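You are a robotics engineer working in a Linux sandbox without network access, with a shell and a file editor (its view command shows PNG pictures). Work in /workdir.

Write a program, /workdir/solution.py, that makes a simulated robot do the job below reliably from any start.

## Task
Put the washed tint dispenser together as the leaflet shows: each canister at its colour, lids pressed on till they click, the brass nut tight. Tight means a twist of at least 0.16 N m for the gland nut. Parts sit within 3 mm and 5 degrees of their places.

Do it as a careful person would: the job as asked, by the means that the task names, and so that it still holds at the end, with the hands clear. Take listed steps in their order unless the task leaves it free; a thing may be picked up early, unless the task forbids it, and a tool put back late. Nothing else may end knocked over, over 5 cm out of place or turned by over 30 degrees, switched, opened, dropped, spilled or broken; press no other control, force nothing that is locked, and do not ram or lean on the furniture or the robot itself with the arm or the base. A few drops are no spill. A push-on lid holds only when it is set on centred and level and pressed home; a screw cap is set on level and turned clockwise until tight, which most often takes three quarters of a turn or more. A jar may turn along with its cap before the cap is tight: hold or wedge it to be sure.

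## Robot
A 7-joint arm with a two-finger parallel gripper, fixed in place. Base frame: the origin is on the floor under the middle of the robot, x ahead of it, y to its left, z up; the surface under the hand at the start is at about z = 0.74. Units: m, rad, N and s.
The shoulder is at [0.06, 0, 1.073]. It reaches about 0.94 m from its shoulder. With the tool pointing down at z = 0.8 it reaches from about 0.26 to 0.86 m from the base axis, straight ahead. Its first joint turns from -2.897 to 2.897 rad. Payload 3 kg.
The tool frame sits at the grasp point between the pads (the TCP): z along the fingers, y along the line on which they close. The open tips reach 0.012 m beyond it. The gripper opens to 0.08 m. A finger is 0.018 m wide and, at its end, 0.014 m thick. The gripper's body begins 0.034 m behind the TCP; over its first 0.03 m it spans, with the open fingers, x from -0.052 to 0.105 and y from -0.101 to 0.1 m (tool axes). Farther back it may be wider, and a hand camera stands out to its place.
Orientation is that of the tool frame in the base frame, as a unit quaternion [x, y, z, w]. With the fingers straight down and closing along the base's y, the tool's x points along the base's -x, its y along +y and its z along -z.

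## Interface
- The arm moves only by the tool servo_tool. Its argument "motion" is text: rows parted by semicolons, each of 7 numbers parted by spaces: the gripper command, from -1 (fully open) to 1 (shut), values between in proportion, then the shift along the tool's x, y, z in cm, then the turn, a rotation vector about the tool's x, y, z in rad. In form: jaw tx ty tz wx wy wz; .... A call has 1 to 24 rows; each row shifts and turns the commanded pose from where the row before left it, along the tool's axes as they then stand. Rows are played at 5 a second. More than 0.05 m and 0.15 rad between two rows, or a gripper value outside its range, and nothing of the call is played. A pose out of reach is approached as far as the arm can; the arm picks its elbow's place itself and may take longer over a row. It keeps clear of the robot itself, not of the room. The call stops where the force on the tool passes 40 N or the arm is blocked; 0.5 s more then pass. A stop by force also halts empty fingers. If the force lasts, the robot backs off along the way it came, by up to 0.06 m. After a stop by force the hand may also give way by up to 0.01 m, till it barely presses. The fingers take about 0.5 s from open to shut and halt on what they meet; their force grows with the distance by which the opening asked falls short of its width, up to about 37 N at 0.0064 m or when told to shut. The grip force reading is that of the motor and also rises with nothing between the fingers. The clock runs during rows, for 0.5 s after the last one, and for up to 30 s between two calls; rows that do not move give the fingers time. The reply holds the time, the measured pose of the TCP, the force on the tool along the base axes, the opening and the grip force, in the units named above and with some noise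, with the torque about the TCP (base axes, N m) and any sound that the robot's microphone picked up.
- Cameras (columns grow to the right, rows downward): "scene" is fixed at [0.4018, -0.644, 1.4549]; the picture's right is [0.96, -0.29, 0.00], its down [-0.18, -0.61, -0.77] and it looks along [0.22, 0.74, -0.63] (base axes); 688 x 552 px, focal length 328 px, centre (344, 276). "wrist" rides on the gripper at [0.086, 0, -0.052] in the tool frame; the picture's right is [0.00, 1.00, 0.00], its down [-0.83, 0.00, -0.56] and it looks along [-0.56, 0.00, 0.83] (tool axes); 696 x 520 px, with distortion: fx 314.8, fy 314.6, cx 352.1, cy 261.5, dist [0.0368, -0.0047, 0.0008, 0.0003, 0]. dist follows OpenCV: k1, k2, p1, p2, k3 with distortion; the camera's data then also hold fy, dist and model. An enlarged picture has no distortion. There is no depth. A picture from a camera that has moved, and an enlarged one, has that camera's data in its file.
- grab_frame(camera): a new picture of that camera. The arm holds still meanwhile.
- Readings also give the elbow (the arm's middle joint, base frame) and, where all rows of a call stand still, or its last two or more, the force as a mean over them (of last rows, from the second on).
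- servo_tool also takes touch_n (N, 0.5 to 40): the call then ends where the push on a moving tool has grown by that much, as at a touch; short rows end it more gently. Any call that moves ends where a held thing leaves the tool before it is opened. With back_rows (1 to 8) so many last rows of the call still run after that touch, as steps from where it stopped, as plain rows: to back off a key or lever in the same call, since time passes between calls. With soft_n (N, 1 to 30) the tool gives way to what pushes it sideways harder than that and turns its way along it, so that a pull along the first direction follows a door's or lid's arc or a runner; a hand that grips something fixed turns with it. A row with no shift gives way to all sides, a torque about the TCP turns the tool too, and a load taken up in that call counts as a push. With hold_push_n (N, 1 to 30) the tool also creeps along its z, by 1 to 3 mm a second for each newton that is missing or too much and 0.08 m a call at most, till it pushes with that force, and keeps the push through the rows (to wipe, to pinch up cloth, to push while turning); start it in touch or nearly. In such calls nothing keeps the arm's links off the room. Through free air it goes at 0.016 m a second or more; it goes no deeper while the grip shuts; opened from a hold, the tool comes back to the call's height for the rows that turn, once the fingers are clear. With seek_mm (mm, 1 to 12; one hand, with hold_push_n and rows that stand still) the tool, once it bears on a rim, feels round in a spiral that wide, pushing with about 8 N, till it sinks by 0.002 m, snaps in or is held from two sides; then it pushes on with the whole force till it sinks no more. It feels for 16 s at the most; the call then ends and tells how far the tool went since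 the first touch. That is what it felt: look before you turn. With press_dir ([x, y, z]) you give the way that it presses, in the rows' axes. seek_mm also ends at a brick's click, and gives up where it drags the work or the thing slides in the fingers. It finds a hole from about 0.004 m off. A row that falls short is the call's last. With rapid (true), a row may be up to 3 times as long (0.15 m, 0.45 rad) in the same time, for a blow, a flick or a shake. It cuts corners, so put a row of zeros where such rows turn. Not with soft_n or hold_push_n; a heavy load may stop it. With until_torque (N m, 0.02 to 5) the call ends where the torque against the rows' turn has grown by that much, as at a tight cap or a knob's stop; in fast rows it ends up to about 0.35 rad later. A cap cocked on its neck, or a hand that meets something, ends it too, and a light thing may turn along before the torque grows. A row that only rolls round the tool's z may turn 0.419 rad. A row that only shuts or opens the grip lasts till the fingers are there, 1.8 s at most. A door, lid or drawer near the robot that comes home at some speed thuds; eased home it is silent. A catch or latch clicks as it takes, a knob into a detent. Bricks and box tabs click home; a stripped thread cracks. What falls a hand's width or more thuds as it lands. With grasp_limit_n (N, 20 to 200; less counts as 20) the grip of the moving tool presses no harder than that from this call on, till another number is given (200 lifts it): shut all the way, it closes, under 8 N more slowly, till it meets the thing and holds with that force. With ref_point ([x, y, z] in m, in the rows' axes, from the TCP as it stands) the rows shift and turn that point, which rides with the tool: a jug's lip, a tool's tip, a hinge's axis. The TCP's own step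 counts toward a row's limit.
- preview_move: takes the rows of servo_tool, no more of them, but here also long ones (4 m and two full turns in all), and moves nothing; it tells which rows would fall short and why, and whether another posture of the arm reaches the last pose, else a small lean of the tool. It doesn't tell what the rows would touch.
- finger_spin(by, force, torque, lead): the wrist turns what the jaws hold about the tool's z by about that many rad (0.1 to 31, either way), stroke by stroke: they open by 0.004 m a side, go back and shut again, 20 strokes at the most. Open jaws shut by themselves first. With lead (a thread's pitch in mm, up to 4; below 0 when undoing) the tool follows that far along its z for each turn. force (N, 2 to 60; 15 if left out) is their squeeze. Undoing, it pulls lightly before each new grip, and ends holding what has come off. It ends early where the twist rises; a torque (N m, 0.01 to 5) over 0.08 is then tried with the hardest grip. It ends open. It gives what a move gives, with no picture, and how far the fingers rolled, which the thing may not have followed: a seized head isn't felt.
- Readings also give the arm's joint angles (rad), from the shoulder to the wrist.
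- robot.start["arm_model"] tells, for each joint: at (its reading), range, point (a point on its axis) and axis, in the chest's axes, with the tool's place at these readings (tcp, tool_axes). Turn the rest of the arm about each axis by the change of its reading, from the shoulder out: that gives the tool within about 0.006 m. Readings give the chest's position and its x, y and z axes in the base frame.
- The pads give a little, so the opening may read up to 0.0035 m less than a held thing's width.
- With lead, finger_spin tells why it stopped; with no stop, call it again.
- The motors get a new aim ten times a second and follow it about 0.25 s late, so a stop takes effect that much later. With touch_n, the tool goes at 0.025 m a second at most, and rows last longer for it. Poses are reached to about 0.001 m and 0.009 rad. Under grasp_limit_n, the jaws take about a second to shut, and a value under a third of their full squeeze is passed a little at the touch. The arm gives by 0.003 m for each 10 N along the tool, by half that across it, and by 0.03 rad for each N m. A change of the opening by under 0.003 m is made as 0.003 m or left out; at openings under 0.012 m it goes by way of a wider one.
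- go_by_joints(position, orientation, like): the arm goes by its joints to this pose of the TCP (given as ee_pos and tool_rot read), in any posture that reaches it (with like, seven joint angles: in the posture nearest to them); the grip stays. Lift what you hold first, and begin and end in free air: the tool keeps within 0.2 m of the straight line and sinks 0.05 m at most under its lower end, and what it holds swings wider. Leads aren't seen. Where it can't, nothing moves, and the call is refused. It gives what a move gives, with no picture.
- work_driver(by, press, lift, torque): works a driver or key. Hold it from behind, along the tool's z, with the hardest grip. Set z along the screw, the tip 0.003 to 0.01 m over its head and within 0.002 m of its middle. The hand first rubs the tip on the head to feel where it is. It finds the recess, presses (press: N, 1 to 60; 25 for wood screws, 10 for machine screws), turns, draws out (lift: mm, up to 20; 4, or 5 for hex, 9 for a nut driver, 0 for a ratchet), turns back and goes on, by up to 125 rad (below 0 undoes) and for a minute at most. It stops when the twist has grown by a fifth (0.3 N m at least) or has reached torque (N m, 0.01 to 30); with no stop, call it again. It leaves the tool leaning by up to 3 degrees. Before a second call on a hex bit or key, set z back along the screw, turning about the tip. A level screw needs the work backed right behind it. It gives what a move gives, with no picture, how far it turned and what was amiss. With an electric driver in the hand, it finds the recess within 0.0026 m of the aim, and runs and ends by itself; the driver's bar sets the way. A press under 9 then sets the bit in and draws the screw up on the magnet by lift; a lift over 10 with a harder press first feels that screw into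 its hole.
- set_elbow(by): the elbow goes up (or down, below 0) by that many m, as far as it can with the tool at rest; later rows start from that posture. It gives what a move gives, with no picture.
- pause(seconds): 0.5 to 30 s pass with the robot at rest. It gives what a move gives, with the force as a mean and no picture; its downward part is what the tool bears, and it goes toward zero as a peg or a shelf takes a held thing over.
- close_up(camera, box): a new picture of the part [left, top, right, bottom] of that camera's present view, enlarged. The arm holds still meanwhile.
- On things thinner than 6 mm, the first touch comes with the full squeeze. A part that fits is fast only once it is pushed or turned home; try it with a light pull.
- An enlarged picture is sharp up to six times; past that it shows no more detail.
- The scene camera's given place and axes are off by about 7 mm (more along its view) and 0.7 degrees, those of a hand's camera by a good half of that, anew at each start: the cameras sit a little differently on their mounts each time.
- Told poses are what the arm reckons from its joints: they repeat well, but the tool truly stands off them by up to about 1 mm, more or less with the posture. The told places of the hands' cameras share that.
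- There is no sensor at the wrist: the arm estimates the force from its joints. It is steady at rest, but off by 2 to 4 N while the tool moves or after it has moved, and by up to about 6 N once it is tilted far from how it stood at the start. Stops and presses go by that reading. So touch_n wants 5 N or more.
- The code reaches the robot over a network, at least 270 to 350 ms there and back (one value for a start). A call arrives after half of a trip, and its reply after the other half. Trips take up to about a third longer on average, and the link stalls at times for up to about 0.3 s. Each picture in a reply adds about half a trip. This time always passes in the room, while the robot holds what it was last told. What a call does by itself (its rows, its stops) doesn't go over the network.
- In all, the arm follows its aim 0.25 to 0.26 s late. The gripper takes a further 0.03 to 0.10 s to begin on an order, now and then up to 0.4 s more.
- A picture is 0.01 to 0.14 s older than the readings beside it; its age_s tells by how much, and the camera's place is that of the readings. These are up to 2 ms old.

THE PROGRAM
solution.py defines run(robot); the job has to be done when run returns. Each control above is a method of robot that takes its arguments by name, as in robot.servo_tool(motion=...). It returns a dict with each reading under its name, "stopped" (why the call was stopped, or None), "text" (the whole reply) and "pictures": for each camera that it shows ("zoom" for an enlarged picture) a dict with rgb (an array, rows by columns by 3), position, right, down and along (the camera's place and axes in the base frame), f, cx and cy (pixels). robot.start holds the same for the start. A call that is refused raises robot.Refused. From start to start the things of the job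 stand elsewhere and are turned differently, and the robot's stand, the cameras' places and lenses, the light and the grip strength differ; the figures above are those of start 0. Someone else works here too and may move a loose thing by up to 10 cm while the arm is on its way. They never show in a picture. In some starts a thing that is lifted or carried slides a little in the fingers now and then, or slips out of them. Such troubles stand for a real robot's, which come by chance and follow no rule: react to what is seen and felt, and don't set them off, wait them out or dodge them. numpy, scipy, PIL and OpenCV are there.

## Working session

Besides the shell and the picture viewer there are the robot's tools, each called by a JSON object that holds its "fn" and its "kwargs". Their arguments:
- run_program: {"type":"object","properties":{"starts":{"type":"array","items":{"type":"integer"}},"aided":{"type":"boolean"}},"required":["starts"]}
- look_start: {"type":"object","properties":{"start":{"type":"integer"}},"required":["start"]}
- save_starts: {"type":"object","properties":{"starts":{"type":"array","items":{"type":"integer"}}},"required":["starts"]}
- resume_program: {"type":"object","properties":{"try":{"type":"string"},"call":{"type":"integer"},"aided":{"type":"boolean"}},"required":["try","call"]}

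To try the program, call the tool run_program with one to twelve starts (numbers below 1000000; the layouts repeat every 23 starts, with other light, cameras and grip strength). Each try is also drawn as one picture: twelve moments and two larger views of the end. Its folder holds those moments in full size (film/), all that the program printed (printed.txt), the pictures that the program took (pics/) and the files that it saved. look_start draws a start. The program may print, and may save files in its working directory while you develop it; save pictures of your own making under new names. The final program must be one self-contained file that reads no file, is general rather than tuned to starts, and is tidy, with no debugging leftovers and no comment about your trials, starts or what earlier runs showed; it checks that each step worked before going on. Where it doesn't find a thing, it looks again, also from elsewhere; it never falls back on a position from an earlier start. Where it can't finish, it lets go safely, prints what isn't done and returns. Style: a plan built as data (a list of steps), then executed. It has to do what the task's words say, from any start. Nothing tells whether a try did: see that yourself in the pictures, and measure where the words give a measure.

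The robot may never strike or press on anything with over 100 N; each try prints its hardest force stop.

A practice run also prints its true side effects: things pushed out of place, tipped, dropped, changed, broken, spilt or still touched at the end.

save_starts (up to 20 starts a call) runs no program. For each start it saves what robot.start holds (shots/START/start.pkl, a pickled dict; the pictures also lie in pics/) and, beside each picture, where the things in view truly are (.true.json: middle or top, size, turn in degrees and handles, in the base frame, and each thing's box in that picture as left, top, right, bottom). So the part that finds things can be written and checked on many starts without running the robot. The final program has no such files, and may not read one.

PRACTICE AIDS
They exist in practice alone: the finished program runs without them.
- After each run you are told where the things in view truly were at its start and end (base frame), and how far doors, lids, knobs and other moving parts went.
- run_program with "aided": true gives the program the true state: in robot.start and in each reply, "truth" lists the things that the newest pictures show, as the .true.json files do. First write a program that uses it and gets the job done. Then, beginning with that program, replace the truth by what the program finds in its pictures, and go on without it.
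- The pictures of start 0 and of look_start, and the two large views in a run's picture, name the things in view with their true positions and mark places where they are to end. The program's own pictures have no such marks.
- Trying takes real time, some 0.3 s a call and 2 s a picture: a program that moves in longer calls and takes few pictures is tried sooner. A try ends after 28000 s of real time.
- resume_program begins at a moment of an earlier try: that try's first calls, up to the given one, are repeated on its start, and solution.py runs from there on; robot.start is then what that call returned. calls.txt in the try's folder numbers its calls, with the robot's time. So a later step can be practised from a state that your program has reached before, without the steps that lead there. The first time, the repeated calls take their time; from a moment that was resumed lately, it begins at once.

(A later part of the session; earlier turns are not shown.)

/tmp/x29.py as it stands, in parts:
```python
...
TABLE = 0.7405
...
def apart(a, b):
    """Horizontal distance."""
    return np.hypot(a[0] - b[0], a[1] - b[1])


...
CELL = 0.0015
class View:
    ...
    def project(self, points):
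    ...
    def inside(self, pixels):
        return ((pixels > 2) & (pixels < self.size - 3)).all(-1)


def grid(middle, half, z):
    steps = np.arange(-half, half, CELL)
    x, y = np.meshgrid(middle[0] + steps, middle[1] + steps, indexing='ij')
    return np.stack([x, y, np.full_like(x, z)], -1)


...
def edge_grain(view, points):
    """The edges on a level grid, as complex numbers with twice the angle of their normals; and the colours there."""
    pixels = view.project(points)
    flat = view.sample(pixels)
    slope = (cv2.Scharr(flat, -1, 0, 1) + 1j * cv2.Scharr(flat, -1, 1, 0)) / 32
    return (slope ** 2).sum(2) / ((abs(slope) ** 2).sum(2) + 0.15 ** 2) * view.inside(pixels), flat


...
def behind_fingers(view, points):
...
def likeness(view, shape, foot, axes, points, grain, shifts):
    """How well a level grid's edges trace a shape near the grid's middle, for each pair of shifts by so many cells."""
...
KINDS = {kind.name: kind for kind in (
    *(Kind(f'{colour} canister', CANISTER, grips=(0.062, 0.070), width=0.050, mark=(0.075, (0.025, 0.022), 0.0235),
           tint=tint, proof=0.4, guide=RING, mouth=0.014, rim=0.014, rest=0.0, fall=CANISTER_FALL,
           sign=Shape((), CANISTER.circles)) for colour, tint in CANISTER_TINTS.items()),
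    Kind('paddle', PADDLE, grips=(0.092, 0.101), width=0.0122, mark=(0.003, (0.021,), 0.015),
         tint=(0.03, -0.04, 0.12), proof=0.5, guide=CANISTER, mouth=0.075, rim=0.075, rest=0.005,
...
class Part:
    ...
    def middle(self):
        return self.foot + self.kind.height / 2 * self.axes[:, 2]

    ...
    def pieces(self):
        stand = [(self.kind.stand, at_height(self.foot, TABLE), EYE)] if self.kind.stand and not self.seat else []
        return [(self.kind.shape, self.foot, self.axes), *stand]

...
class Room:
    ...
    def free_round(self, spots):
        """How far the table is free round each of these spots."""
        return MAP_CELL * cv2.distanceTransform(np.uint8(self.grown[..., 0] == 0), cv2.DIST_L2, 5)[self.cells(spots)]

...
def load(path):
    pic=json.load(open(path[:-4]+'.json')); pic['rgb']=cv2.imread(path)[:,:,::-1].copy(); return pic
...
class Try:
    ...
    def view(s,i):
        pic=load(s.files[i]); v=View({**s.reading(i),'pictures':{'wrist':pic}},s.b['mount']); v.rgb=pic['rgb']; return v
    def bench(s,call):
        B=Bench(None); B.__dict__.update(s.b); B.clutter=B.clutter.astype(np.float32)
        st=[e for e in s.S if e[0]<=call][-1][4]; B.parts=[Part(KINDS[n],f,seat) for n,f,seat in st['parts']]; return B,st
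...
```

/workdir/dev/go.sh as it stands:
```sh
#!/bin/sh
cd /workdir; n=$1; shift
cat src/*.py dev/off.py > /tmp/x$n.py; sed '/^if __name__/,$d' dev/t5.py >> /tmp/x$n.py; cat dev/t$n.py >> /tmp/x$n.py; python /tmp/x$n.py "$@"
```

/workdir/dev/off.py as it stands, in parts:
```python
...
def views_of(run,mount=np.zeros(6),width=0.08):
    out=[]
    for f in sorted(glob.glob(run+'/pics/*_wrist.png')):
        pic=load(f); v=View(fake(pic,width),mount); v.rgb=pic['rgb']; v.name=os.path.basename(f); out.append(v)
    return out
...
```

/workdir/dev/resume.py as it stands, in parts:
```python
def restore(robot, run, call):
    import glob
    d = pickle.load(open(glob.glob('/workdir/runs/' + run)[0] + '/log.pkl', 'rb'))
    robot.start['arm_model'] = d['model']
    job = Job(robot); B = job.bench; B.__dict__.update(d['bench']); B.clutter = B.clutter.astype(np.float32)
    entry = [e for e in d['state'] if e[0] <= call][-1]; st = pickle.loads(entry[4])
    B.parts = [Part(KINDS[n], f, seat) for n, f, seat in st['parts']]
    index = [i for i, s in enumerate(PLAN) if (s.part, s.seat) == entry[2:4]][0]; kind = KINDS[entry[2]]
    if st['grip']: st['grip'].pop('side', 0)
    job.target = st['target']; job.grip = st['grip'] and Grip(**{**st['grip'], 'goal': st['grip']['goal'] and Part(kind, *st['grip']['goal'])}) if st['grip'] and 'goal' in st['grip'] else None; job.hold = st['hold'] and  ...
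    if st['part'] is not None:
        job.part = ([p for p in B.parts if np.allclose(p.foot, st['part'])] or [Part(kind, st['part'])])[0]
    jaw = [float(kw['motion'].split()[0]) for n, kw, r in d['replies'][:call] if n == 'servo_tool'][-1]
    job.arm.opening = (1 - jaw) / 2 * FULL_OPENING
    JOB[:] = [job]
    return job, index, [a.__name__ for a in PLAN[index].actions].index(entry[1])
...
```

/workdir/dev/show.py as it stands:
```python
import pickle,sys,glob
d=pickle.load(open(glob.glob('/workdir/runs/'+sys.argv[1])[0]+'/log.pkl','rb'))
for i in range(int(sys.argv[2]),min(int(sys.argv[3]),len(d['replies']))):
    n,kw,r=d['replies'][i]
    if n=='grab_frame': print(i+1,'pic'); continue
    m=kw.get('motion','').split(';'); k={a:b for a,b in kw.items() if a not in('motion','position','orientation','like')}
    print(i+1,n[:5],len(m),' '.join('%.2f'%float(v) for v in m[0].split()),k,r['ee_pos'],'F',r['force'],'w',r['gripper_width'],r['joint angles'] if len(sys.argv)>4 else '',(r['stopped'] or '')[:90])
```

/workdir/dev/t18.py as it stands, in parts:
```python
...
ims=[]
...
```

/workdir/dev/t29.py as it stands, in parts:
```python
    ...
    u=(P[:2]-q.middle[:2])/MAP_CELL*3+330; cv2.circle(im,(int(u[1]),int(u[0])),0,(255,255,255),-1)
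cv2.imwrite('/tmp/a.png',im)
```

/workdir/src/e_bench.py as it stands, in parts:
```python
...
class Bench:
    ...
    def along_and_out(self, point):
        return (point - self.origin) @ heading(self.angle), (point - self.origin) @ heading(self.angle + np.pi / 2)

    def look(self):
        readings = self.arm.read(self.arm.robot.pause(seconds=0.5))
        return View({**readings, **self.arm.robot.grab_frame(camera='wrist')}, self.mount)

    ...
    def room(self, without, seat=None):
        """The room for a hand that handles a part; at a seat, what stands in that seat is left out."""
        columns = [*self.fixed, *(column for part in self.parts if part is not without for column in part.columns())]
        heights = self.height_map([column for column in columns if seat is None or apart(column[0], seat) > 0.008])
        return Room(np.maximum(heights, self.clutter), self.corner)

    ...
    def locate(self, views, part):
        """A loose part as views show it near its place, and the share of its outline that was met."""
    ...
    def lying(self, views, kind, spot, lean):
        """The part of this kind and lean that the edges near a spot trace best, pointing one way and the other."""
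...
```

```bash
cd /workdir && sed -n '/===== plunger/,$p' runs/042_start26/log.txt | grep -v stray | cut -c1-150 | grep -E "watch|target|locate|swing|stroke|sits" | head -64; cat > dev/pic.py <<'E'
import sys,glob,pickle,os,cv2,numpy as np
run=glob.glob('/workdir/runs/'+sys.argv[1])[0]; R=pickle.load(open(run+'/log.pkl','rb'))['replies']
fr=[i+1 for i,r in enumerate(R) if r[0]=='grab_frame']
fs=sorted((f for f in glob.glob(run+'/pics/*_wrist.png') if '/000_' not in f),key=lambda f:int(os.path.basename(f).split('_')[0]))
F=dict(zip(fr,fs[-len(fr):])); box=[int(v) for v in sys.argv[2].split(',')]; ims=[]
for c in map(int,sys.argv[3:]):
    k=max(i for i in fr if i<=c); im=cv2.imread(F[k])[box[1]:box[3],box[0]:box[2]]; im=cv2.resize(im,None,fx=box[4]/10,fy=box[4]/10,interpolation=cv2.INTER_CUBIC)
    cv2.putText(im,str(k),(5,18),0,0.6,(0,255,0),2); ims.append(im)
n=max(1,1500//ims[0].shape[1]); n=min(n,len(ims)); ims+=[ims[0]*0]*(-len(ims)%n)
cv2.imwrite('/tmp/a.png',np.vstack([np.hstack(ims[i:i+n]) for i in range(0,len(ims),n)]))
E
python dev/pic.py 042_start26 230,250,470,520,20 1131 1156 1159 1186 1323 1265
```

```text
1103 locate 0.646 [0.2 -0.5 0.0] 0.0000 0.0000
1107 locate 0.622 [-0.1 -0.7 0.0] 0.0000 0.0000
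1113 watch 0.0119 <-0.2 0.6 -96.1 t0.090> 0.721 <-0.0 0.6 -96.4 t0.090>
1117 watch 0.0119 <0.3 -0.0 -96.6 t0.091> 0.683 <0.2 -0.0 -96.4 t0.091>
1117 target 0.670 [-1.0 0.0 -0.0]
1120 watch 0.0119 <0.3 0.1 -96.8 t0.098> 0.724 <0.1 0.1 -96.4 t0.098>
1120 target 0.665 [-0.1 -0.1 0.0]
1131 sits 0.690 [0.6 0.4 -1.1]
1140 locate 0.889 [-0.0 -1.1 0.0] 0.0000 0.0000
1145 locate 0.591 [-1.2 -1.3 0.0] 0.0000 0.0000
1151 watch 0.0345 <1.8 -0.0 -18.5 t0.503> 0.990 <-3.8 -0.0 -17.3 t0.503>
1156 watch 0.0345 <1.4 -0.0 -18.5 t0.504> 0.950 <-4.0 -0.0 -17.3 t0.504>
1156 target 0.606 [-0.5 -0.3 -0.1]
1159 watch 0.0345 <1.7 -0.1 -18.5 t0.505> 0.978 <-3.9 -0.1 -17.3 t0.505>
1159 target 0.571 [-0.0 -0.5 -0.1]
1183 watch 0.0345 <-0.4 0.4 -17.9 t0.548> 0.591 <-3.8 0.4 -17.3 t0.548>
1183 target 0.608 [-0.6 -0.5 -0.1]
1186 watch 0.0345 <-0.4 0.4 -18.1 t0.569> 0.648 <-5.5 0.4 -17.3 t0.569>
1186 target 0.571 [-0.0 -0.4 -0.1]
1256 sits 0.231 [0.1 0.1 0.0]
1259 sits 0.204 [-0.2 0.6 0.1]
1262 sits 0.182 [0.0 0.1 0.4]
1265 sits 0.288 [0.5 0.5 2.7]
1299 locate 0.792 [0.3 -0.2 0.0] 0.0000 0.0000
1304 locate 0.518 [-0.5 -1.5 0.0] 0.0000 0.0000
1310 watch 0.0351 <1.1 0.0 -18.2 t0.102> 0.785 <-1.0 0.0 -16.8 t0.102>
1314 watch 0.0351 <1.2 -0.4 -18.4 t0.102> 0.814 <1.2 -0.4 -18.4 t0.102>
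1314 target 0.573 [-0.4 0.1 -0.0]
1317 watch 0.0351 <1.5 -0.1 -18.6 t0.097> 0.791 <1.2 -0.1 -18.4 t0.097>
1317 target 0.527 [-0.2 -0.3 -0.1]
1340 swing 0.1000 -0.183 -1.283
1349 stroke 1.100 0 0.0354 35.600 [0.1 0.2 0.1] [-1.3, -2.1, -0.6] [0.15, -0.11, -0.12]
1354 stroke 2.200 0 0.0354 35.800 [-0.1 0.6 -0.6] [-1.2, -1.5, 1.3] [0.24, -0.08, -0.07]
1359 stroke 3.300 0 0.0351 35.900 [-0.1 0.4 0.2] [-0.8, -1.0, 0.3] [0.15, 0.02, -0.14]
1364 stroke 4.400 0 0.0348 35.800 [-0.0 -0.1 0.2] [-1.8, -1.2, -0.1] [0.04, -0.09, -0.11]
1369 stroke 5.500 0 0.0345 35.600 [-0.0 0.3 -0.2] [-0.7, -1.4, 1.1] [0.11, -0.06, -0.1]
1374 stroke 6.600 0 0.0345 35.900 [0.3 0.2 -1.0] [-1.5, -1.1, 0.6] [0.05, -0.1, -0.1]
1379 stroke 7.700 0 0.0345 35.600 [0.5 -0.3 -0.8] [-1.1, -1.9, 0.4] [0.27, -0.02, -0.18]
1384 stroke 8.800 0 0.0345 35.700 [-0.1 0.3 0.3] [-0.7, -1.1, 0.4] [0.17, -0.07, -0.15]
1389 stroke 9.900 0 0.0348 36.000 [-0.3 0.3 0.1] [-1.0, -1.7, 0.5] [0.2, 0.01, -0.22]
1394 stroke 11.000 0 0.0351 36.000 [0.9 -0.1 0.3] [0.5, -1.2, 1.9] [0.12, 0.1, -0.3]
1399 stroke 12.100 0 0.0351 36.700 [-0.5 -0.7 0.5] [-1.2, -1.3, 0.9] [0.13, -0.04, -0.19]
1404 stroke 13.200 0 0.0354 35.700 [0.2 0.1 0.7] [-2.1, -1.2, -0.5] [0.15, -0.12, -0.17]
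1409 stroke 14.300 0 0.0354 36.000 [-0.1 0.1 -0.3] [-1.3, -1.7, 0.8] [0.17, -0.13, -0.15]
1414 stroke 15.400 0 0.0354 36.100 [-0.1 -0.2 0.3] [-0.6, -1.3, 1.0] [0.08, 0.07, -0.19]
1419 stroke 16.500 0 0.0354 36.300 [-0.0 0.1 -0.5] [-1.4, -2.5, 0.2] [0.22, 0.01, -0.11]
1424 stroke 17.600 0 0.0351 35.800 [0.5 0.1 0.1] [-1.3, -1.1, -0.3] [0.11, -0.11, 0.01]
1429 stroke 18.700 0 0.0348 35.400 [0.6 0.2 0.3] [-0.6, -1.4, 0.0] [0.03, -0.01, -0.14]
1434 stroke 19.800 0 0.0345 35.700 [0.9 -0.1 -0.1] [-0.5, -1.5, -0.6] [0.16, -0.05, -0.16]
1439 stroke 20.900 0 0.0345 36.200 [0.1 0.4 0.7] [-1.4, -1.9, 0.3] [0.17, -0.03, -0.05]
1444 stroke 22.000 0 0.0345 35.600 [0.6 -0.4 0.3] [-0.7, -0.6, -0.2] [0.06, -0.11, -0.09]
1449 stroke 23.100 0 0.0348 35.500 [0.2 0.2 0.5] [0.1, -2.7, 3.5] [0.22, 0.03, -0.14]
1454 stroke 24.200 0 0.0351 35.700 [0.1 0.7 0.3] [-0.3, -2.0, 0.0] [0.15, -0.04, -0.1]
1459 stroke 25.300 0 0.0354 36.100 [-0.1 0.4 0.3] [-1.2, -2.5, 0.5] [0.28, -0.05, -0.22]
1464 stroke 26.400 0 0.0354 35.900 [0.2 0.1 0.7] [0.7, -2.1, -1.1] [0.28, 0.17, -0.25]
1469 stroke 27.500 0 0.0354 36.000 [-0.2 1.0 -0.5] [-0.9, -1.4, 1.1] [0.1, -0.09, -0.19]
1474 stroke 28.600 0 0.0351 35.900 [-0.0 0.2 -1.4] [-0.6, -0.8, 0.3] [0.1, -0.05, -0.15]
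1479 stroke 29.700 0 0.0351 36.200 [0.4 -0.6 0.7] [-1.3, -1.3, -0.2] [0.04, -0.03, -0.31]
1484 stroke 30.800 0 0.0345 34.700 [-0.1 0.3 0.0] [-0.9, -0.8, 0.8] [0.08, -0.1, -0.28]
1489 stroke 31.900 0 0.0345 35.900 [-0.5 -0.9 0.2] [-0.5, -1.8, 1.5] [0.12, 0.06, -0.2]
1494 stroke 33.000 0 0.0345 36.200 [0.7 -0.9 0.1] [-0.4, -1.7, 0.1] [0.23, 0.01, -0.18]
1499 stroke 34.100 0 0.0348 36.000 [-0.0 -0.6 -1.1] [-0.1, -0.8, 0.1] [0.15, 0.02, -0.2]
1504 stroke 34.954 1 0.0351 35.500 [-0.1 0.4 0.6] [-1.0, -1.6, 0.7] [0.22, -0.09, -0.17]
1509 stroke 36.054 0 0.0348 36.100 [0.2 -0.7 0.5] [0.2, -1.3, 0.5] [0.16, 0.12, -0.18]
```

View /tmp/a.png

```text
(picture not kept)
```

```bash
cd /workdir && cat > dev/b1.py <<'E'
import re,glob,pickle,numpy as np,sys
for d in sorted(sum((glob.glob(f'runs/{r}_*') for r in sys.argv[1:]),[])):
    b=pickle.load(open(d+'/log.pkl','rb'))['bench']; out=[]; g=None
    for l in open(d+'/log.txt'):
        w=l.split()
        if w[1]=='=====': name=w[2] if w[3]!='canister' else 'can'
        H=[[float(x) for x in m] for m in re.findall(r'<(\S+) (\S+) (\S+) t(\S+)>',l)]
        if w[1]=='gripped': g=H[0]
        if w[1]=='watch' and g and abs(g[3])<0.85:
            out.append('%s%+.0f(%.1f,%.1f)'%(name[:2],10*g[3],H[0][0]-g[0],H[0][2]-g[2])); g=None
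    print(d[5:],'mount',np.round(b['mount'][:3]*1e3,1),'dz %.1f'%(1e3*(b['origin'][2]-0.7855)),' '.join(out[:12]))
E
python dev/b1.py 032 035 036 042
```

```text
032_start11 mount [ 1.7  3.3 -6. ] dz 1.2 ca+0(-0.1,1.1) ca-4(0.2,0.8) ca-0(-0.1,0.7) pa-0(-0.5,1.1) pa+0(-0.6,0.8) pa+0(0.2,0.5) li+0(-0.4,0.5) li-0(-0.4,0.8) li-0(0.3,0.5) pl+1(0.0,0.8) nu-0(-0.7,0.9)
032_start12 mount [ 0.3  1.  -2.1] dz 0.3 ca-0(0.8,-0.4) ca+1(-0.1,0.0) ca+0(1.1,-0.5) pa-0(-0.1,0.2) pa+0(0.2,-0.4) pa+0(0.3,-0.3) li+0(0.2,-0.5) li-0(0.5,0.0) li-0(0.3,-0.2) li+0(-0.2,-0.1) pl-0(0.5,-0.3) nu-0(0.6,-0.1)
032_start14 mount [-1.6 -1.2  0.6] dz 1.0 ca-0(-0.2,0.2) ca+0(0.3,0.3) ca-0(0.8,0.1) pa-0(0.1,-0.1) pa-0(0.1,-0.1) pa+0(-0.4,0.2)
032_start17 mount [-1.7 -0.7  3.9] dz -1.1 ca+0(2.3,-2.3) ca-0(1.4,-1.2) ca+1(0.4,-1.1) pa+0(1.3,-0.8) pa-0(1.1,-0.5) pa+0(1.1,-1.0)
032_start18 mount [ 0.3  2.7 -2.3] dz 0.0 ca+0(0.7,-0.5) ca+0(1.0,-0.6) ca-0(0.7,-0.3) pa-0(0.1,0.0) pa-0(0.0,-0.3) pa-0(-0.3,0.0) li-0(0.6,-0.5) li-0(0.4,-0.2) li+0(0.5,-0.3) pl-0(0.2,-0.2) nu-0(0.0,-0.3)
032_start19 mount [-0.5  4.8 -5.9] dz 0.1 ca-0(1.2,-0.3) ca-3(0.6,-1.0) ca+0(1.2,-0.5) pa+0(0.3,-1.2) pa+0(0.4,-0.6) pa-0(-0.5,-1.1) li+0(0.6,-0.4) li-1(0.7,-0.1) li-0(0.3,-0.4) pl-0(0.8,-0.4) nu-0(0.1,-0.2)
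032_start21 mount [-4.1  0.2 -7.9] dz -0.3 ca-0(0.9,-0.6) ca+2(1.4,-0.4) ca-0(0.8,-0.7) pa-0(0.8,-0.8) pa+0(0.4,-0.9) pa-0(-0.1,-0.1) li-0(0.8,-0.5) li-0(0.7,-0.9) li+0(0.7,-0.6) pl-0(0.7,-0.9) nu-0(0.2,-0.1)
032_start7 mount [ 0.8 -1.5 -5.3] dz 0.2 ca-2(0.5,-0.5) ca-0(1.0,-0.5) ca-0(0.3,-0.5) pa-0(0.3,-1.0) pa+0(-0.4,0.2) pa+0(0.3,-0.5) li+0(0.0,-0.1) li+0(0.2,-0.5) li-0(0.1,0.1) pl-0(0.5,-0.5) nu+0(0.2,-0.3)
035_start14 mount [-1.5 -1.1  0.4] dz 1.3 ca+0(-0.2,0.2) ca+0(-0.3,0.2) ca-0(0.5,0.2) pa-0(-0.2,0.6) pa+0(-0.1,-0.1) pa-0(-0.3,0.2) li+0(-1.0,0.8) li-0(-0.4,0.4) li-0(0.0,0.3) pl-0(-0.1,0.2) nu-0(-0.2,-0.1)
035_start17 mount [-1.6 -0.6  4.1] dz -1.3 ca-0(2.4,-2.1)
035_start22 mount [-2.9 -0.   0.2] dz -0.0 ca+0(0.5,-0.5) ca+2(1.7,-0.4) ca+0(0.7,-0.3) pa-2(0.4,-0.1) pa-0(0.3,-0.6) pa-0(0.2,-0.2) li-0(0.3,-0.3) li+0(0.2,-0.6) li+2(-0.6,-0.4) pl-0(0.5,-0.3) nu+0(0.6,-0.3)
035_start23 mount [ 1.4 -1.8 -0.9] dz -1.1 ca+0(1.8,-1.8)
035_start25 mount [ 5.4 -0.3  5.1] dz 0.9 ca+2(0.4,0.6) ca+0(-0.2,0.2) ca-0(-0.3,0.5) pa-1(0.6,0.1) pa+1(-0.6,0.2) pa-0(-0.7,0.6) li+3(-0.7,0.5) li+0(-1.0,0.3) li+0(0.0,0.4) pl-0(0.2,0.4) nu+0(-0.5,0.3)
035_start27 mount [-2.8 -2.4  3.3] dz 0.9 ca+0(-0.6,0.4) ca+2(0.6,0.7) ca-0(0.0,0.4) pa-0(0.1,0.5) pa+0(0.1,0.4) pa+0(0.2,0.3) li+0(-0.5,0.2) li+0(-0.4,0.7) li+0(-0.2,0.8) pl-0(0.6,0.1) nu+4(-0.8,0.6)
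035_start29 mount [ 0.2  1.  -4.9] dz 0.5 ca+0(0.3,0.0) ca-2(-0.3,0.0) ca+0(0.7,-0.2) pa+0(-0.2,0.3) pa+0(-0.3,0.4) pa-0(-0.1,0.5) li+0(-0.5,0.2) li+0(0.0,0.1) li-0(-0.3,0.2) pl-0(0.3,0.1) nu-0(0.0,0.5)
035_start31 mount [-1.7 -4.9  3.9] dz -0.3 ca+0(1.1,-0.8) ca-5(0.0,-0.1) ca+1(1.2,-0.3) pa-0(0.2,-0.3) pa+1(-0.1,-0.3) pa+2(0.0,-0.5) li-0(0.4,-0.4) li-0(0.9,-0.3) li+1(0.7,-0.9) pl-3(0.4,-0.7) nu+3(0.7,-0.9)
036_start17 mount [-1.8 -0.8  3.8] dz -1.1 ca+0(2.7,-1.9) ca-0(1.1,-1.1) ca+1(0.4,-1.1) pa-0(1.6,-0.6) pa-0(1.0,-0.7) pa-0(1.0,-1.4) li-0(1.2,-1.6) li+0(1.1,-2.2) li-0(1.4,-2.0) pl-5(0.2,-0.7) nu+0(1.0,-1.4)
036_start23 mount [ 1.1 -1.7 -1.2] dz -0.9 ca-0(2.1,-1.6) ca-4(0.2,-0.9) ca+0(1.4,-1.2) pa+0(0.5,-1.4) pa+0(-0.1,-1.0) pa-0(-0.6,-0.6) li+0(0.5,-0.8) li-0(0.8,-1.0) li-0(1.1,-0.9) pl+1(0.7,0.2) nu+0(1.1,-1.1)
042_start24 mount [-3.8  0.1 10.2] dz -0.5 ca+0(1.7,-1.1) ca-0(1.2,-0.5) ca-0(0.7,-0.8) pa-0(0.1,-0.6) pa-0(0.5,-0.3) pa+0(-0.3,-0.9) li-0(0.9,-1.0) li+0(0.7,-1.1) li-0(0.8,-1.2) pl+0(0.0,-0.9) nu-0(1.1,-0.7)
042_start26 mount [ 5.4  0.1 -0.1] dz -0.7 ca-0(0.7,-0.2) ca+1(1.9,-1.4) ca-0(1.3,-1.2) pa-0(-0.4,-0.9) pa-7(-0.3,-0.9) pa+1(-0.3,-0.8) pa+1(0.0,-0.9) li-0(0.9,-1.4) li-0(0.6,-1.4) li-0(1.2,-1.1) pl+1(-0.3,0.3) nu+5(1.7,-1.2)
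042_start28 mount [ -2.2  -0.  -11.9] dz -0.2 ca+0(1.4,-0.8) ca-0(1.5,-1.3) ca+1(0.7,-0.9) pa-0(0.1,-0.5) pa-0(0.1,-0.9) pa+1(0.0,-0.5) li+0(0.4,-0.5) li+0(0.6,-0.8) li-0(0.2,-0.4) pl-5(0.4,0.1) nu+2(0.8,-0.2)
042_start30 mount [-1.1  2.7  5.7] dz -0.2 ca-0(0.7,-0.3) ca+0(0.8,-0.2) ca+0(0.3,-0.6) pa-0(0.4,-1.0) pa-0(0.2,-0.6) pa-0(-0.2,-0.4) li-0(0.1,-0.5) li+0(0.6,-0.6) li-0(0.3,-0.7) pl-0(0.2,-0.5) nu-0(0.1,-0.1)
042_start32 mount [-1.8 -0.2 -2.1] dz 0.1 ca-4(-0.4,-0.4) ca-0(1.5,-1.4) ca+0(1.2,-1.1) pa+0(0.7,-0.7) pa+0(-0.3,-0.1) pa+1(0.9,-0.9) li-0(0.7,-0.7) li-0(0.3,-0.4) li-0(0.2,-0.5) pl+1(0.6,-0.5) nu+1(0.6,-0.3)
042_start33 mount [0.3 1.6 0.9] dz -0.0 ca-0(1.0,-0.8) ca-0(1.3,-0.9) ca+0(0.8,-0.4) pa-0(0.0,-0.5) pa-0(0.4,-0.2) pa+0(0.3,-0.5) li+0(0.7,-0.5) li+1(0.7,-0.9) li+0(0.6,-0.3) pl+1(-0.4,-0.1) nu-0(0.2,-0.2)
```

```bash
cd /workdir && for r in 032_start12 032_start17; do awk '/===== lid/{n++} n' runs/$r/log.txt | grep -B6 -A4 "slipped" | grep -E "grip |slipped|HEARD" | cut -c1-100; done; echo; sed -n '/^893 =====/,/^940/p' runs/042_start26/log.txt | cut -c1-120; python dev/show.py 042_start26 918 945 | cut -c1-170; grep -h watch runs/03[0-9]_*/log.txt runs/042*/log.txt | awk '{for(i=1;i<=NF;i++) if($i ~ /t-?[0-9.]+>/){if($(i+1)<0.42) print; break}}' | cut -c1-100; python dev/pic.py 042_start30 230,250,470,520,20 528 532 535; cp /tmp/a.png /tmp/b.png
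```

```text
456 grip [300.5 380.2 740.5] cost 0.02 h0.016 o0.071 t0.0 turn 0.5 1.0
472 HEARD thud
472 TROUBLE it slipped out of the fingers [474.3 377.6 949.5]
371 grip [697.3 169.8 740.5] cost 0.01 h0.016 o0.071 t0.0 turn 0.5 0.5
384 HEARD thud
384 TROUBLE it slipped out of the fingers [697.8 170.0 917.1]
391 grip [697.3 169.7 740.5] cost 0.01 h0.016 o0.071 t0.0 turn 0.5 0.5

893 ===== lid red
896 grip [507.6 406.9 740.5] cost 0.01 h0.016 o0.071 t0.0 turn 0.5 0.8
900 locate 0.979 [0.4 -0.5 0.0] 0.0000 0.0000
905 locate 0.589 [0.2 -0.9 0.0] 0.0000 0.0000
908 gripped 0.0557 <0.3 -0.1 -16.3 t-0.003>
911 watch 0.0557 <1.2 -0.1 -17.7 t-0.004> 0.930 <-0.6 -0.1 -16.3 t-0.004>
915 watch 0.0542 <-1.5 0.2 -16.2 t-0.014> 0.309 <-1.4 0.2 -16.3 t-0.014>
915 target 0.746 [0.3 -1.0 -0.4]
918 watch 0.0542 <-2.8 -0.0 -17.4 t-0.037> 0.419 <-4.0 -0.0 -16.3 t-0.037>
918 target 0.748 [0.1 0.1 -0.1]
928 miss 9 [0.3 0.8 -114.4]
939 miss 9 [-0.3 -0.3 -78.4]
940 lower False 0.0113 [0.0 -0.1 -78.3] [0.2, -2.1, 4.0]
919 servo 3 1.00 -0.26 0.07 0.20 0.00 0.00 0.00 {} [0.6032, 0.5529, 0.922] F [-0.1, -2.4, -0.1] w 0.0542  
920 servo 3 1.00 0.01 -0.01 0.20 0.00 0.00 0.00 {} [0.6033, 0.5527, 0.9206] F [-0.5, -2.3, 0.2] w 0.0542  
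921 servo 3 1.00 0.00 -0.01 0.20 0.00 0.00 0.00 {} [0.6031, 0.553, 0.9182] F [-0.6, -1.6, 0.6] w 0.0542  
922 servo 3 1.00 0.02 -0.02 0.18 0.00 0.00 0.00 {} [0.604, 0.5523, 0.9161] F [-0.9, -1.4, 0.5] w 0.0542  
923 servo 3 1.00 -0.02 0.04 -0.00 0.00 0.00 0.00 {} [0.6034, 0.5532, 0.9162] F [-0.1, -1.9, 0.4] w 0.0542  
924 servo 3 1.00 0.03 0.00 0.00 0.00 0.00 0.00 {} [0.6034, 0.5532, 0.9163] F [-0.2, -1.7, 0.4] w 0.0542  
925 servo 3 1.00 0.03 0.00 0.00 0.00 0.00 0.00 {} [0.6039, 0.5523, 0.9163] F [-0.3, -1.1, 0.1] w 0.0542  
926 servo 3 1.00 -0.02 0.03 -0.00 0.00 0.00 0.00 {} [0.6039, 0.5523, 0.9162] F [-0.3, -1.2, 0.2] w 0.0542  
927 servo 3 1.00 -0.02 0.03 -0.00 0.00 0.00 0.00 {} [0.6028, 0.5531, 0.9167] F [0.0, -1.7, 0.0] w 0.0542  
928 servo 3 1.00 0.03 -0.04 0.03 0.00 0.00 0.00 {} [0.6031, 0.5519, 0.9158] F [-0.3, -1.2, 0.3] w 0.0542  
929 servo 18 1.00 -0.00 0.00 0.20 0.00 0.00 0.00 {'touch_n': 6} [0.6028, 0.5521, 0.8845] F [-0.4, -2.1, 1.7] w 0.0542  
930 servo 3 1.00 -0.06 -0.06 0.20 0.00 0.00 0.00 {} [0.6037, 0.5525, 0.8827] F [-0.2, -1.8, 1.3] w 0.0542  
931 servo 3 1.00 -0.01 0.02 0.20 0.00 0.00 0.00 {} [0.6035, 0.5525, 0.8811] F [-0.3, -1.7, 2.6] w 0.0542  
932 servo 3 1.00 -0.01 0.01 0.20 0.00 0.00 0.00 {} [0.6035, 0.5525, 0.8811] F [-0.6, -2.1, 5.0] w 0.0542  
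933 servo 3 1.00 -0.01 0.00 0.20 0.00 0.00 0.00 {} [0.6036, 0.5527, 0.881] F [-1.1, -2.6, 7.8] w 0.0542  
934 servo 3 1.00 0.00 0.01 0.20 0.00 0.00 0.00 {} [0.6037, 0.553, 0.8807] F [-0.2, -2.3, 10.8] w 0.0542  
935 servo 3 1.00 0.02 0.02 0.20 0.00 0.00 0.00 {} [0.6041, 0.5533, 0.8803] F [-0.3, -2.3, 13.3] w 0.0542  
936 servo 3 1.00 0.04 0.04 0.19 0.00 0.00 0.00 {} [0.604, 0.5529, 0.8802] F [0.3, -0.5, 16.5] w 0.0542  
937 servo 3 1.00 0.02 0.04 0.18 0.00 0.00 0.00 {} [0.6037, 0.5531, 0.88] F [0.8, -1.6, 17.9] w 0.0542  
938 servo 3 1.00 0.03 0.02 0.16 0.00 0.00 0.00 {} [0.6037, 0.5529, 0.8799] F [-0.1, -1.1, 20.8] w 0.0542  
939 servo 3 1.00 0.02 0.02 0.15 0.00 0.00 0.00 {} [0.6037, 0.5529, 0.8798] F [-0.3, -1.2, 22.4] w 0.0542  
940 servo 9 1.00 -0.00 0.00 0.18 0.00 0.00 0.00 {'touch_n': 6} [0.6033, 0.5527, 0.8797] F [0.2, -2.1, 4.0] w 0.0542  stopped in row 4: the force on the tool changed by as
941 servo 4 1.00 0.00 0.00 0.00 0.00 0.00 0.00 {'hold_push_n': 10, 'press_dir': [-0.007091907723177536, 0.0070518969602823165, 0.999949986546381]} [0.603, 0.5515, 0.8792]
942 servo 3 1.00 0.00 -0.00 -0.30 -0.01 -0.00 -0.00 {} [0.6025, 0.5513, 0.8795] F [-0.5, -3.2, 5.5] w 0.0542  
943 servo 9 1.00 -0.00 0.00 0.18 -0.00 -0.00 -0.00 {'touch_n': 6} [0.6025, 0.5516, 0.8795] F [-1.0, -1.5, 1.3] w 0.0542  stopped in row 4: the force on the tool changed b
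944 servo 4 1.00 0.00 0.00 0.00 0.00 0.00 0.00 {'hold_push_n': 10, 'press_dir': [-0.011315032428690891, -1.6004289149492562e-05, 0.999935982843402], 'seek_mm': 3} [0.6016
945 servo 6 1.00 0.00 0.00 0.15 -0.00 0.00 0.00 {'touch_n': 6} [0.6023, 0.55, 0.873] F [-1.8, -2.4, 1.0] w 0.0542  stopped in row 5: the force on the tool changed by as m
438 watch 0.0492 <1.0 0.3 -61.9 t-1.011> 0.366 <1.0 0.3 -61.9 t-1.011>
915 watch 0.0542 <-1.5 0.2 -16.2 t-0.014> 0.309 <-1.4 0.2 -16.3 t-0.014>
918 watch 0.0542 <-2.8 -0.0 -17.4 t-0.037> 0.419 <-4.0 -0.0 -16.3 t-0.037>
535 watch 0.0340 <-1.2 -0.3 -16.8 t0.002> 0.188 <-0.9 -0.3 -17.1 t0.002>
```

View /tmp/b.png

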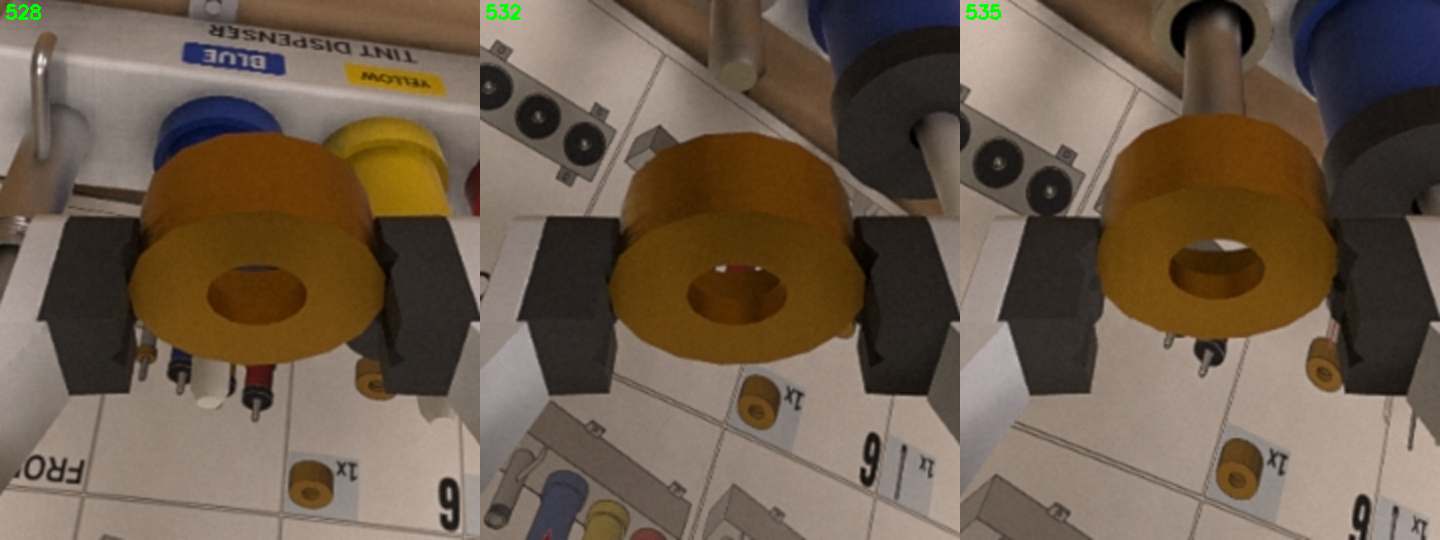

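```bash
cd /workdir && grep stray runs/042_start26/log.txt | awk '$1>440 && $1<830' | tr -d '[]' | awk '$3>500 && $3<580 && $4>320 && $4<390' | cut -c1-110; python dev/pic.py 042_start26 0,0,696,520,10 462 465 483 486
```

```text
817 stray 537.8 354.9 758.6 2.040 1.593 0.635 0.631 15.0 -14.9
```

View /tmp/a.png

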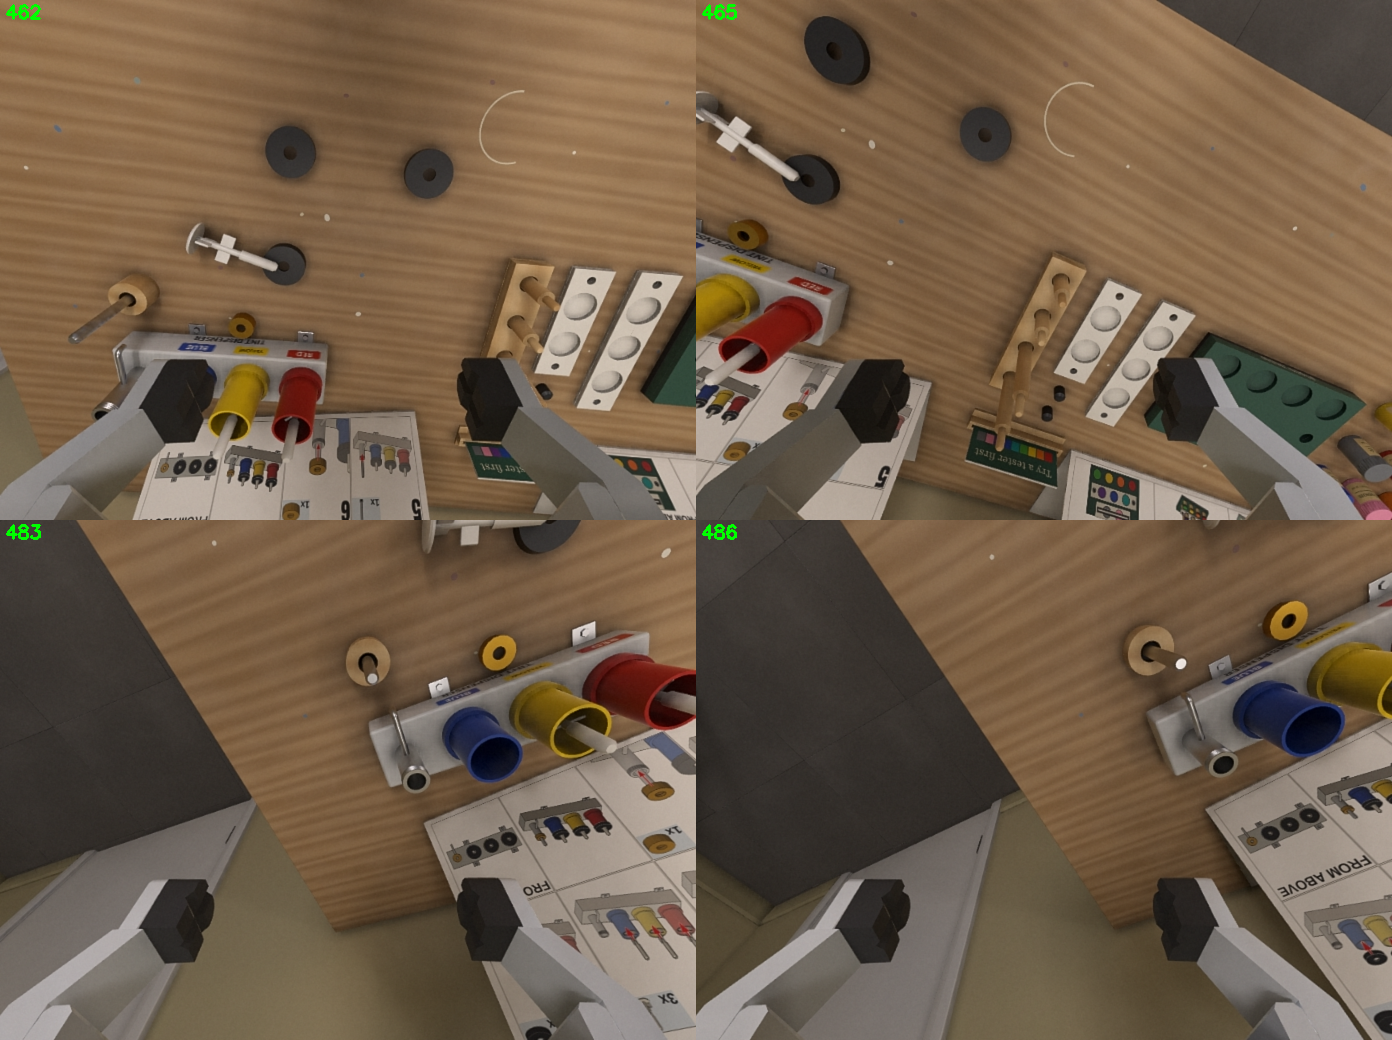

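```bash
cd /workdir && cat dev/t24.py; cat > dev/t30.py <<'E'
T=Try('042_start26'); B,st=T.bench(453)
print([(p.kind.name,p.foot.round(3)) for p in B.parts if not p.seat])
views=[T.view(i) for i in T.frames if 452<i<507]; kind=KINDS['paddle']; room=B.room(None)
true=Part.lying(kind,np.array([.5378,.3549,0]),2.04,1.6)
print(len(views),'free',room.free_round(true.middle[None]),B.along_and_out(true.middle))
def facing(spot):
    clear = (view for view in views if view.inside(view.project(spot)) and not behind_fingers(view, spot[None])[0])
    return sorted(clear, key=lambda view: apart(view.eye, spot))[:5]
p,sh=B.locate(facing(true.middle),true); print(p.middle,p.way,p.lean,sh)
spots = [B.spot(along, out, TABLE) for along in np.arange(-0.35, 0.36, 0.1) for out in np.arange(-0.15, 0.46, 0.1)]
spot=min(spots,key=lambda s:apart(s,true.middle))
for lean in (1.72,1.6,1.48):
    V=facing(spot); points, shifts, guesses = grid(spot, 0.15, Part.lying(kind, spot, 0, lean).middle[2]), np.arange(-34, 35, 2), []
    grains = [gaussian_filter(edge_grain(view, points)[0], 0.8) for view in V]
    for way in np.radians(np.arange(0, 360, 5)):
        piece = Part.lying(kind, spot, way, lean).pieces()[0]
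        score = sum(likeness(view, *piece, points, grain, shifts) for view, grain in zip(V, grains)) / len(V)
        shift = CELL * np.array([*shifts[list(np.unravel_index(score.argmax(), score.shape))], 0]); guesses.append((round(score.max(),3),round(way,2),(spot+shift)[:2].round(3).tolist()))
    print(lean,sorted(guesses)[::-1][:4])
E
dev/go.sh 30 | sed 's/np.float64//g'
```

```text
def note(*a):
    if a[0]=='stray' and a[4]>0.40: print('     ',a[1].round(3),'%.2f %.2f share %.2f sign %.2f'%a[2:6],a[6].round(2))
for run,name,call in [a.split(':') for a in sys.argv[1:]]:
    T=Try(run); B,_=T.bench(int(call)); V=[T.view(i) for i in T.frames if i<int(call)][-17:]; t=time.time()
    p=B.stray(V,KINDS[name.replace('_',' ')]); print(run,name,'%.0fs'%(time.time()-t),p and (p.middle.round(3),round(p.way,2),round(p.lean,2)),flush=True)
[('lid', array([0.292, 0.433, 0.74 ])), ('plunger', array([0.689, 0.307, 0.746])), ('lid', array([0.508, 0.407, 0.74 ])), ('nut', array([0.623, 0.437, 0.74 ])), ('lid', array([0.401, 0.31 , 0.74 ]))]
17 free [0.032] ((-0.016901881194129432), (0.1840943709606929))
[0.5378 0.3548 0.7585] 2.0407349454836154 1.5909296825837242 0.6418228
1.72 [((0.324), (3.93), [0.636, 0.401]), ((0.323), (2.01), [0.537, 0.356]), ((0.317), (4.01), [0.633, 0.404]), ((0.305), (3.84), [0.633, 0.404])]
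1.6 [((0.357), (2.01), [0.537, 0.356]), ((0.345), (2.09), [0.537, 0.356]), ((0.301), (0.7), [0.612, 0.407]), ((0.294), (0.79), [0.612, 0.407])]
1.48 [((0.291), (0.7), [0.609, 0.407]), ((0.289), (0.61), [0.609, 0.407]), ((0.265), (0.79), [0.612, 0.404]), ((0.264), (2.09), [0.537, 0.356])]
```

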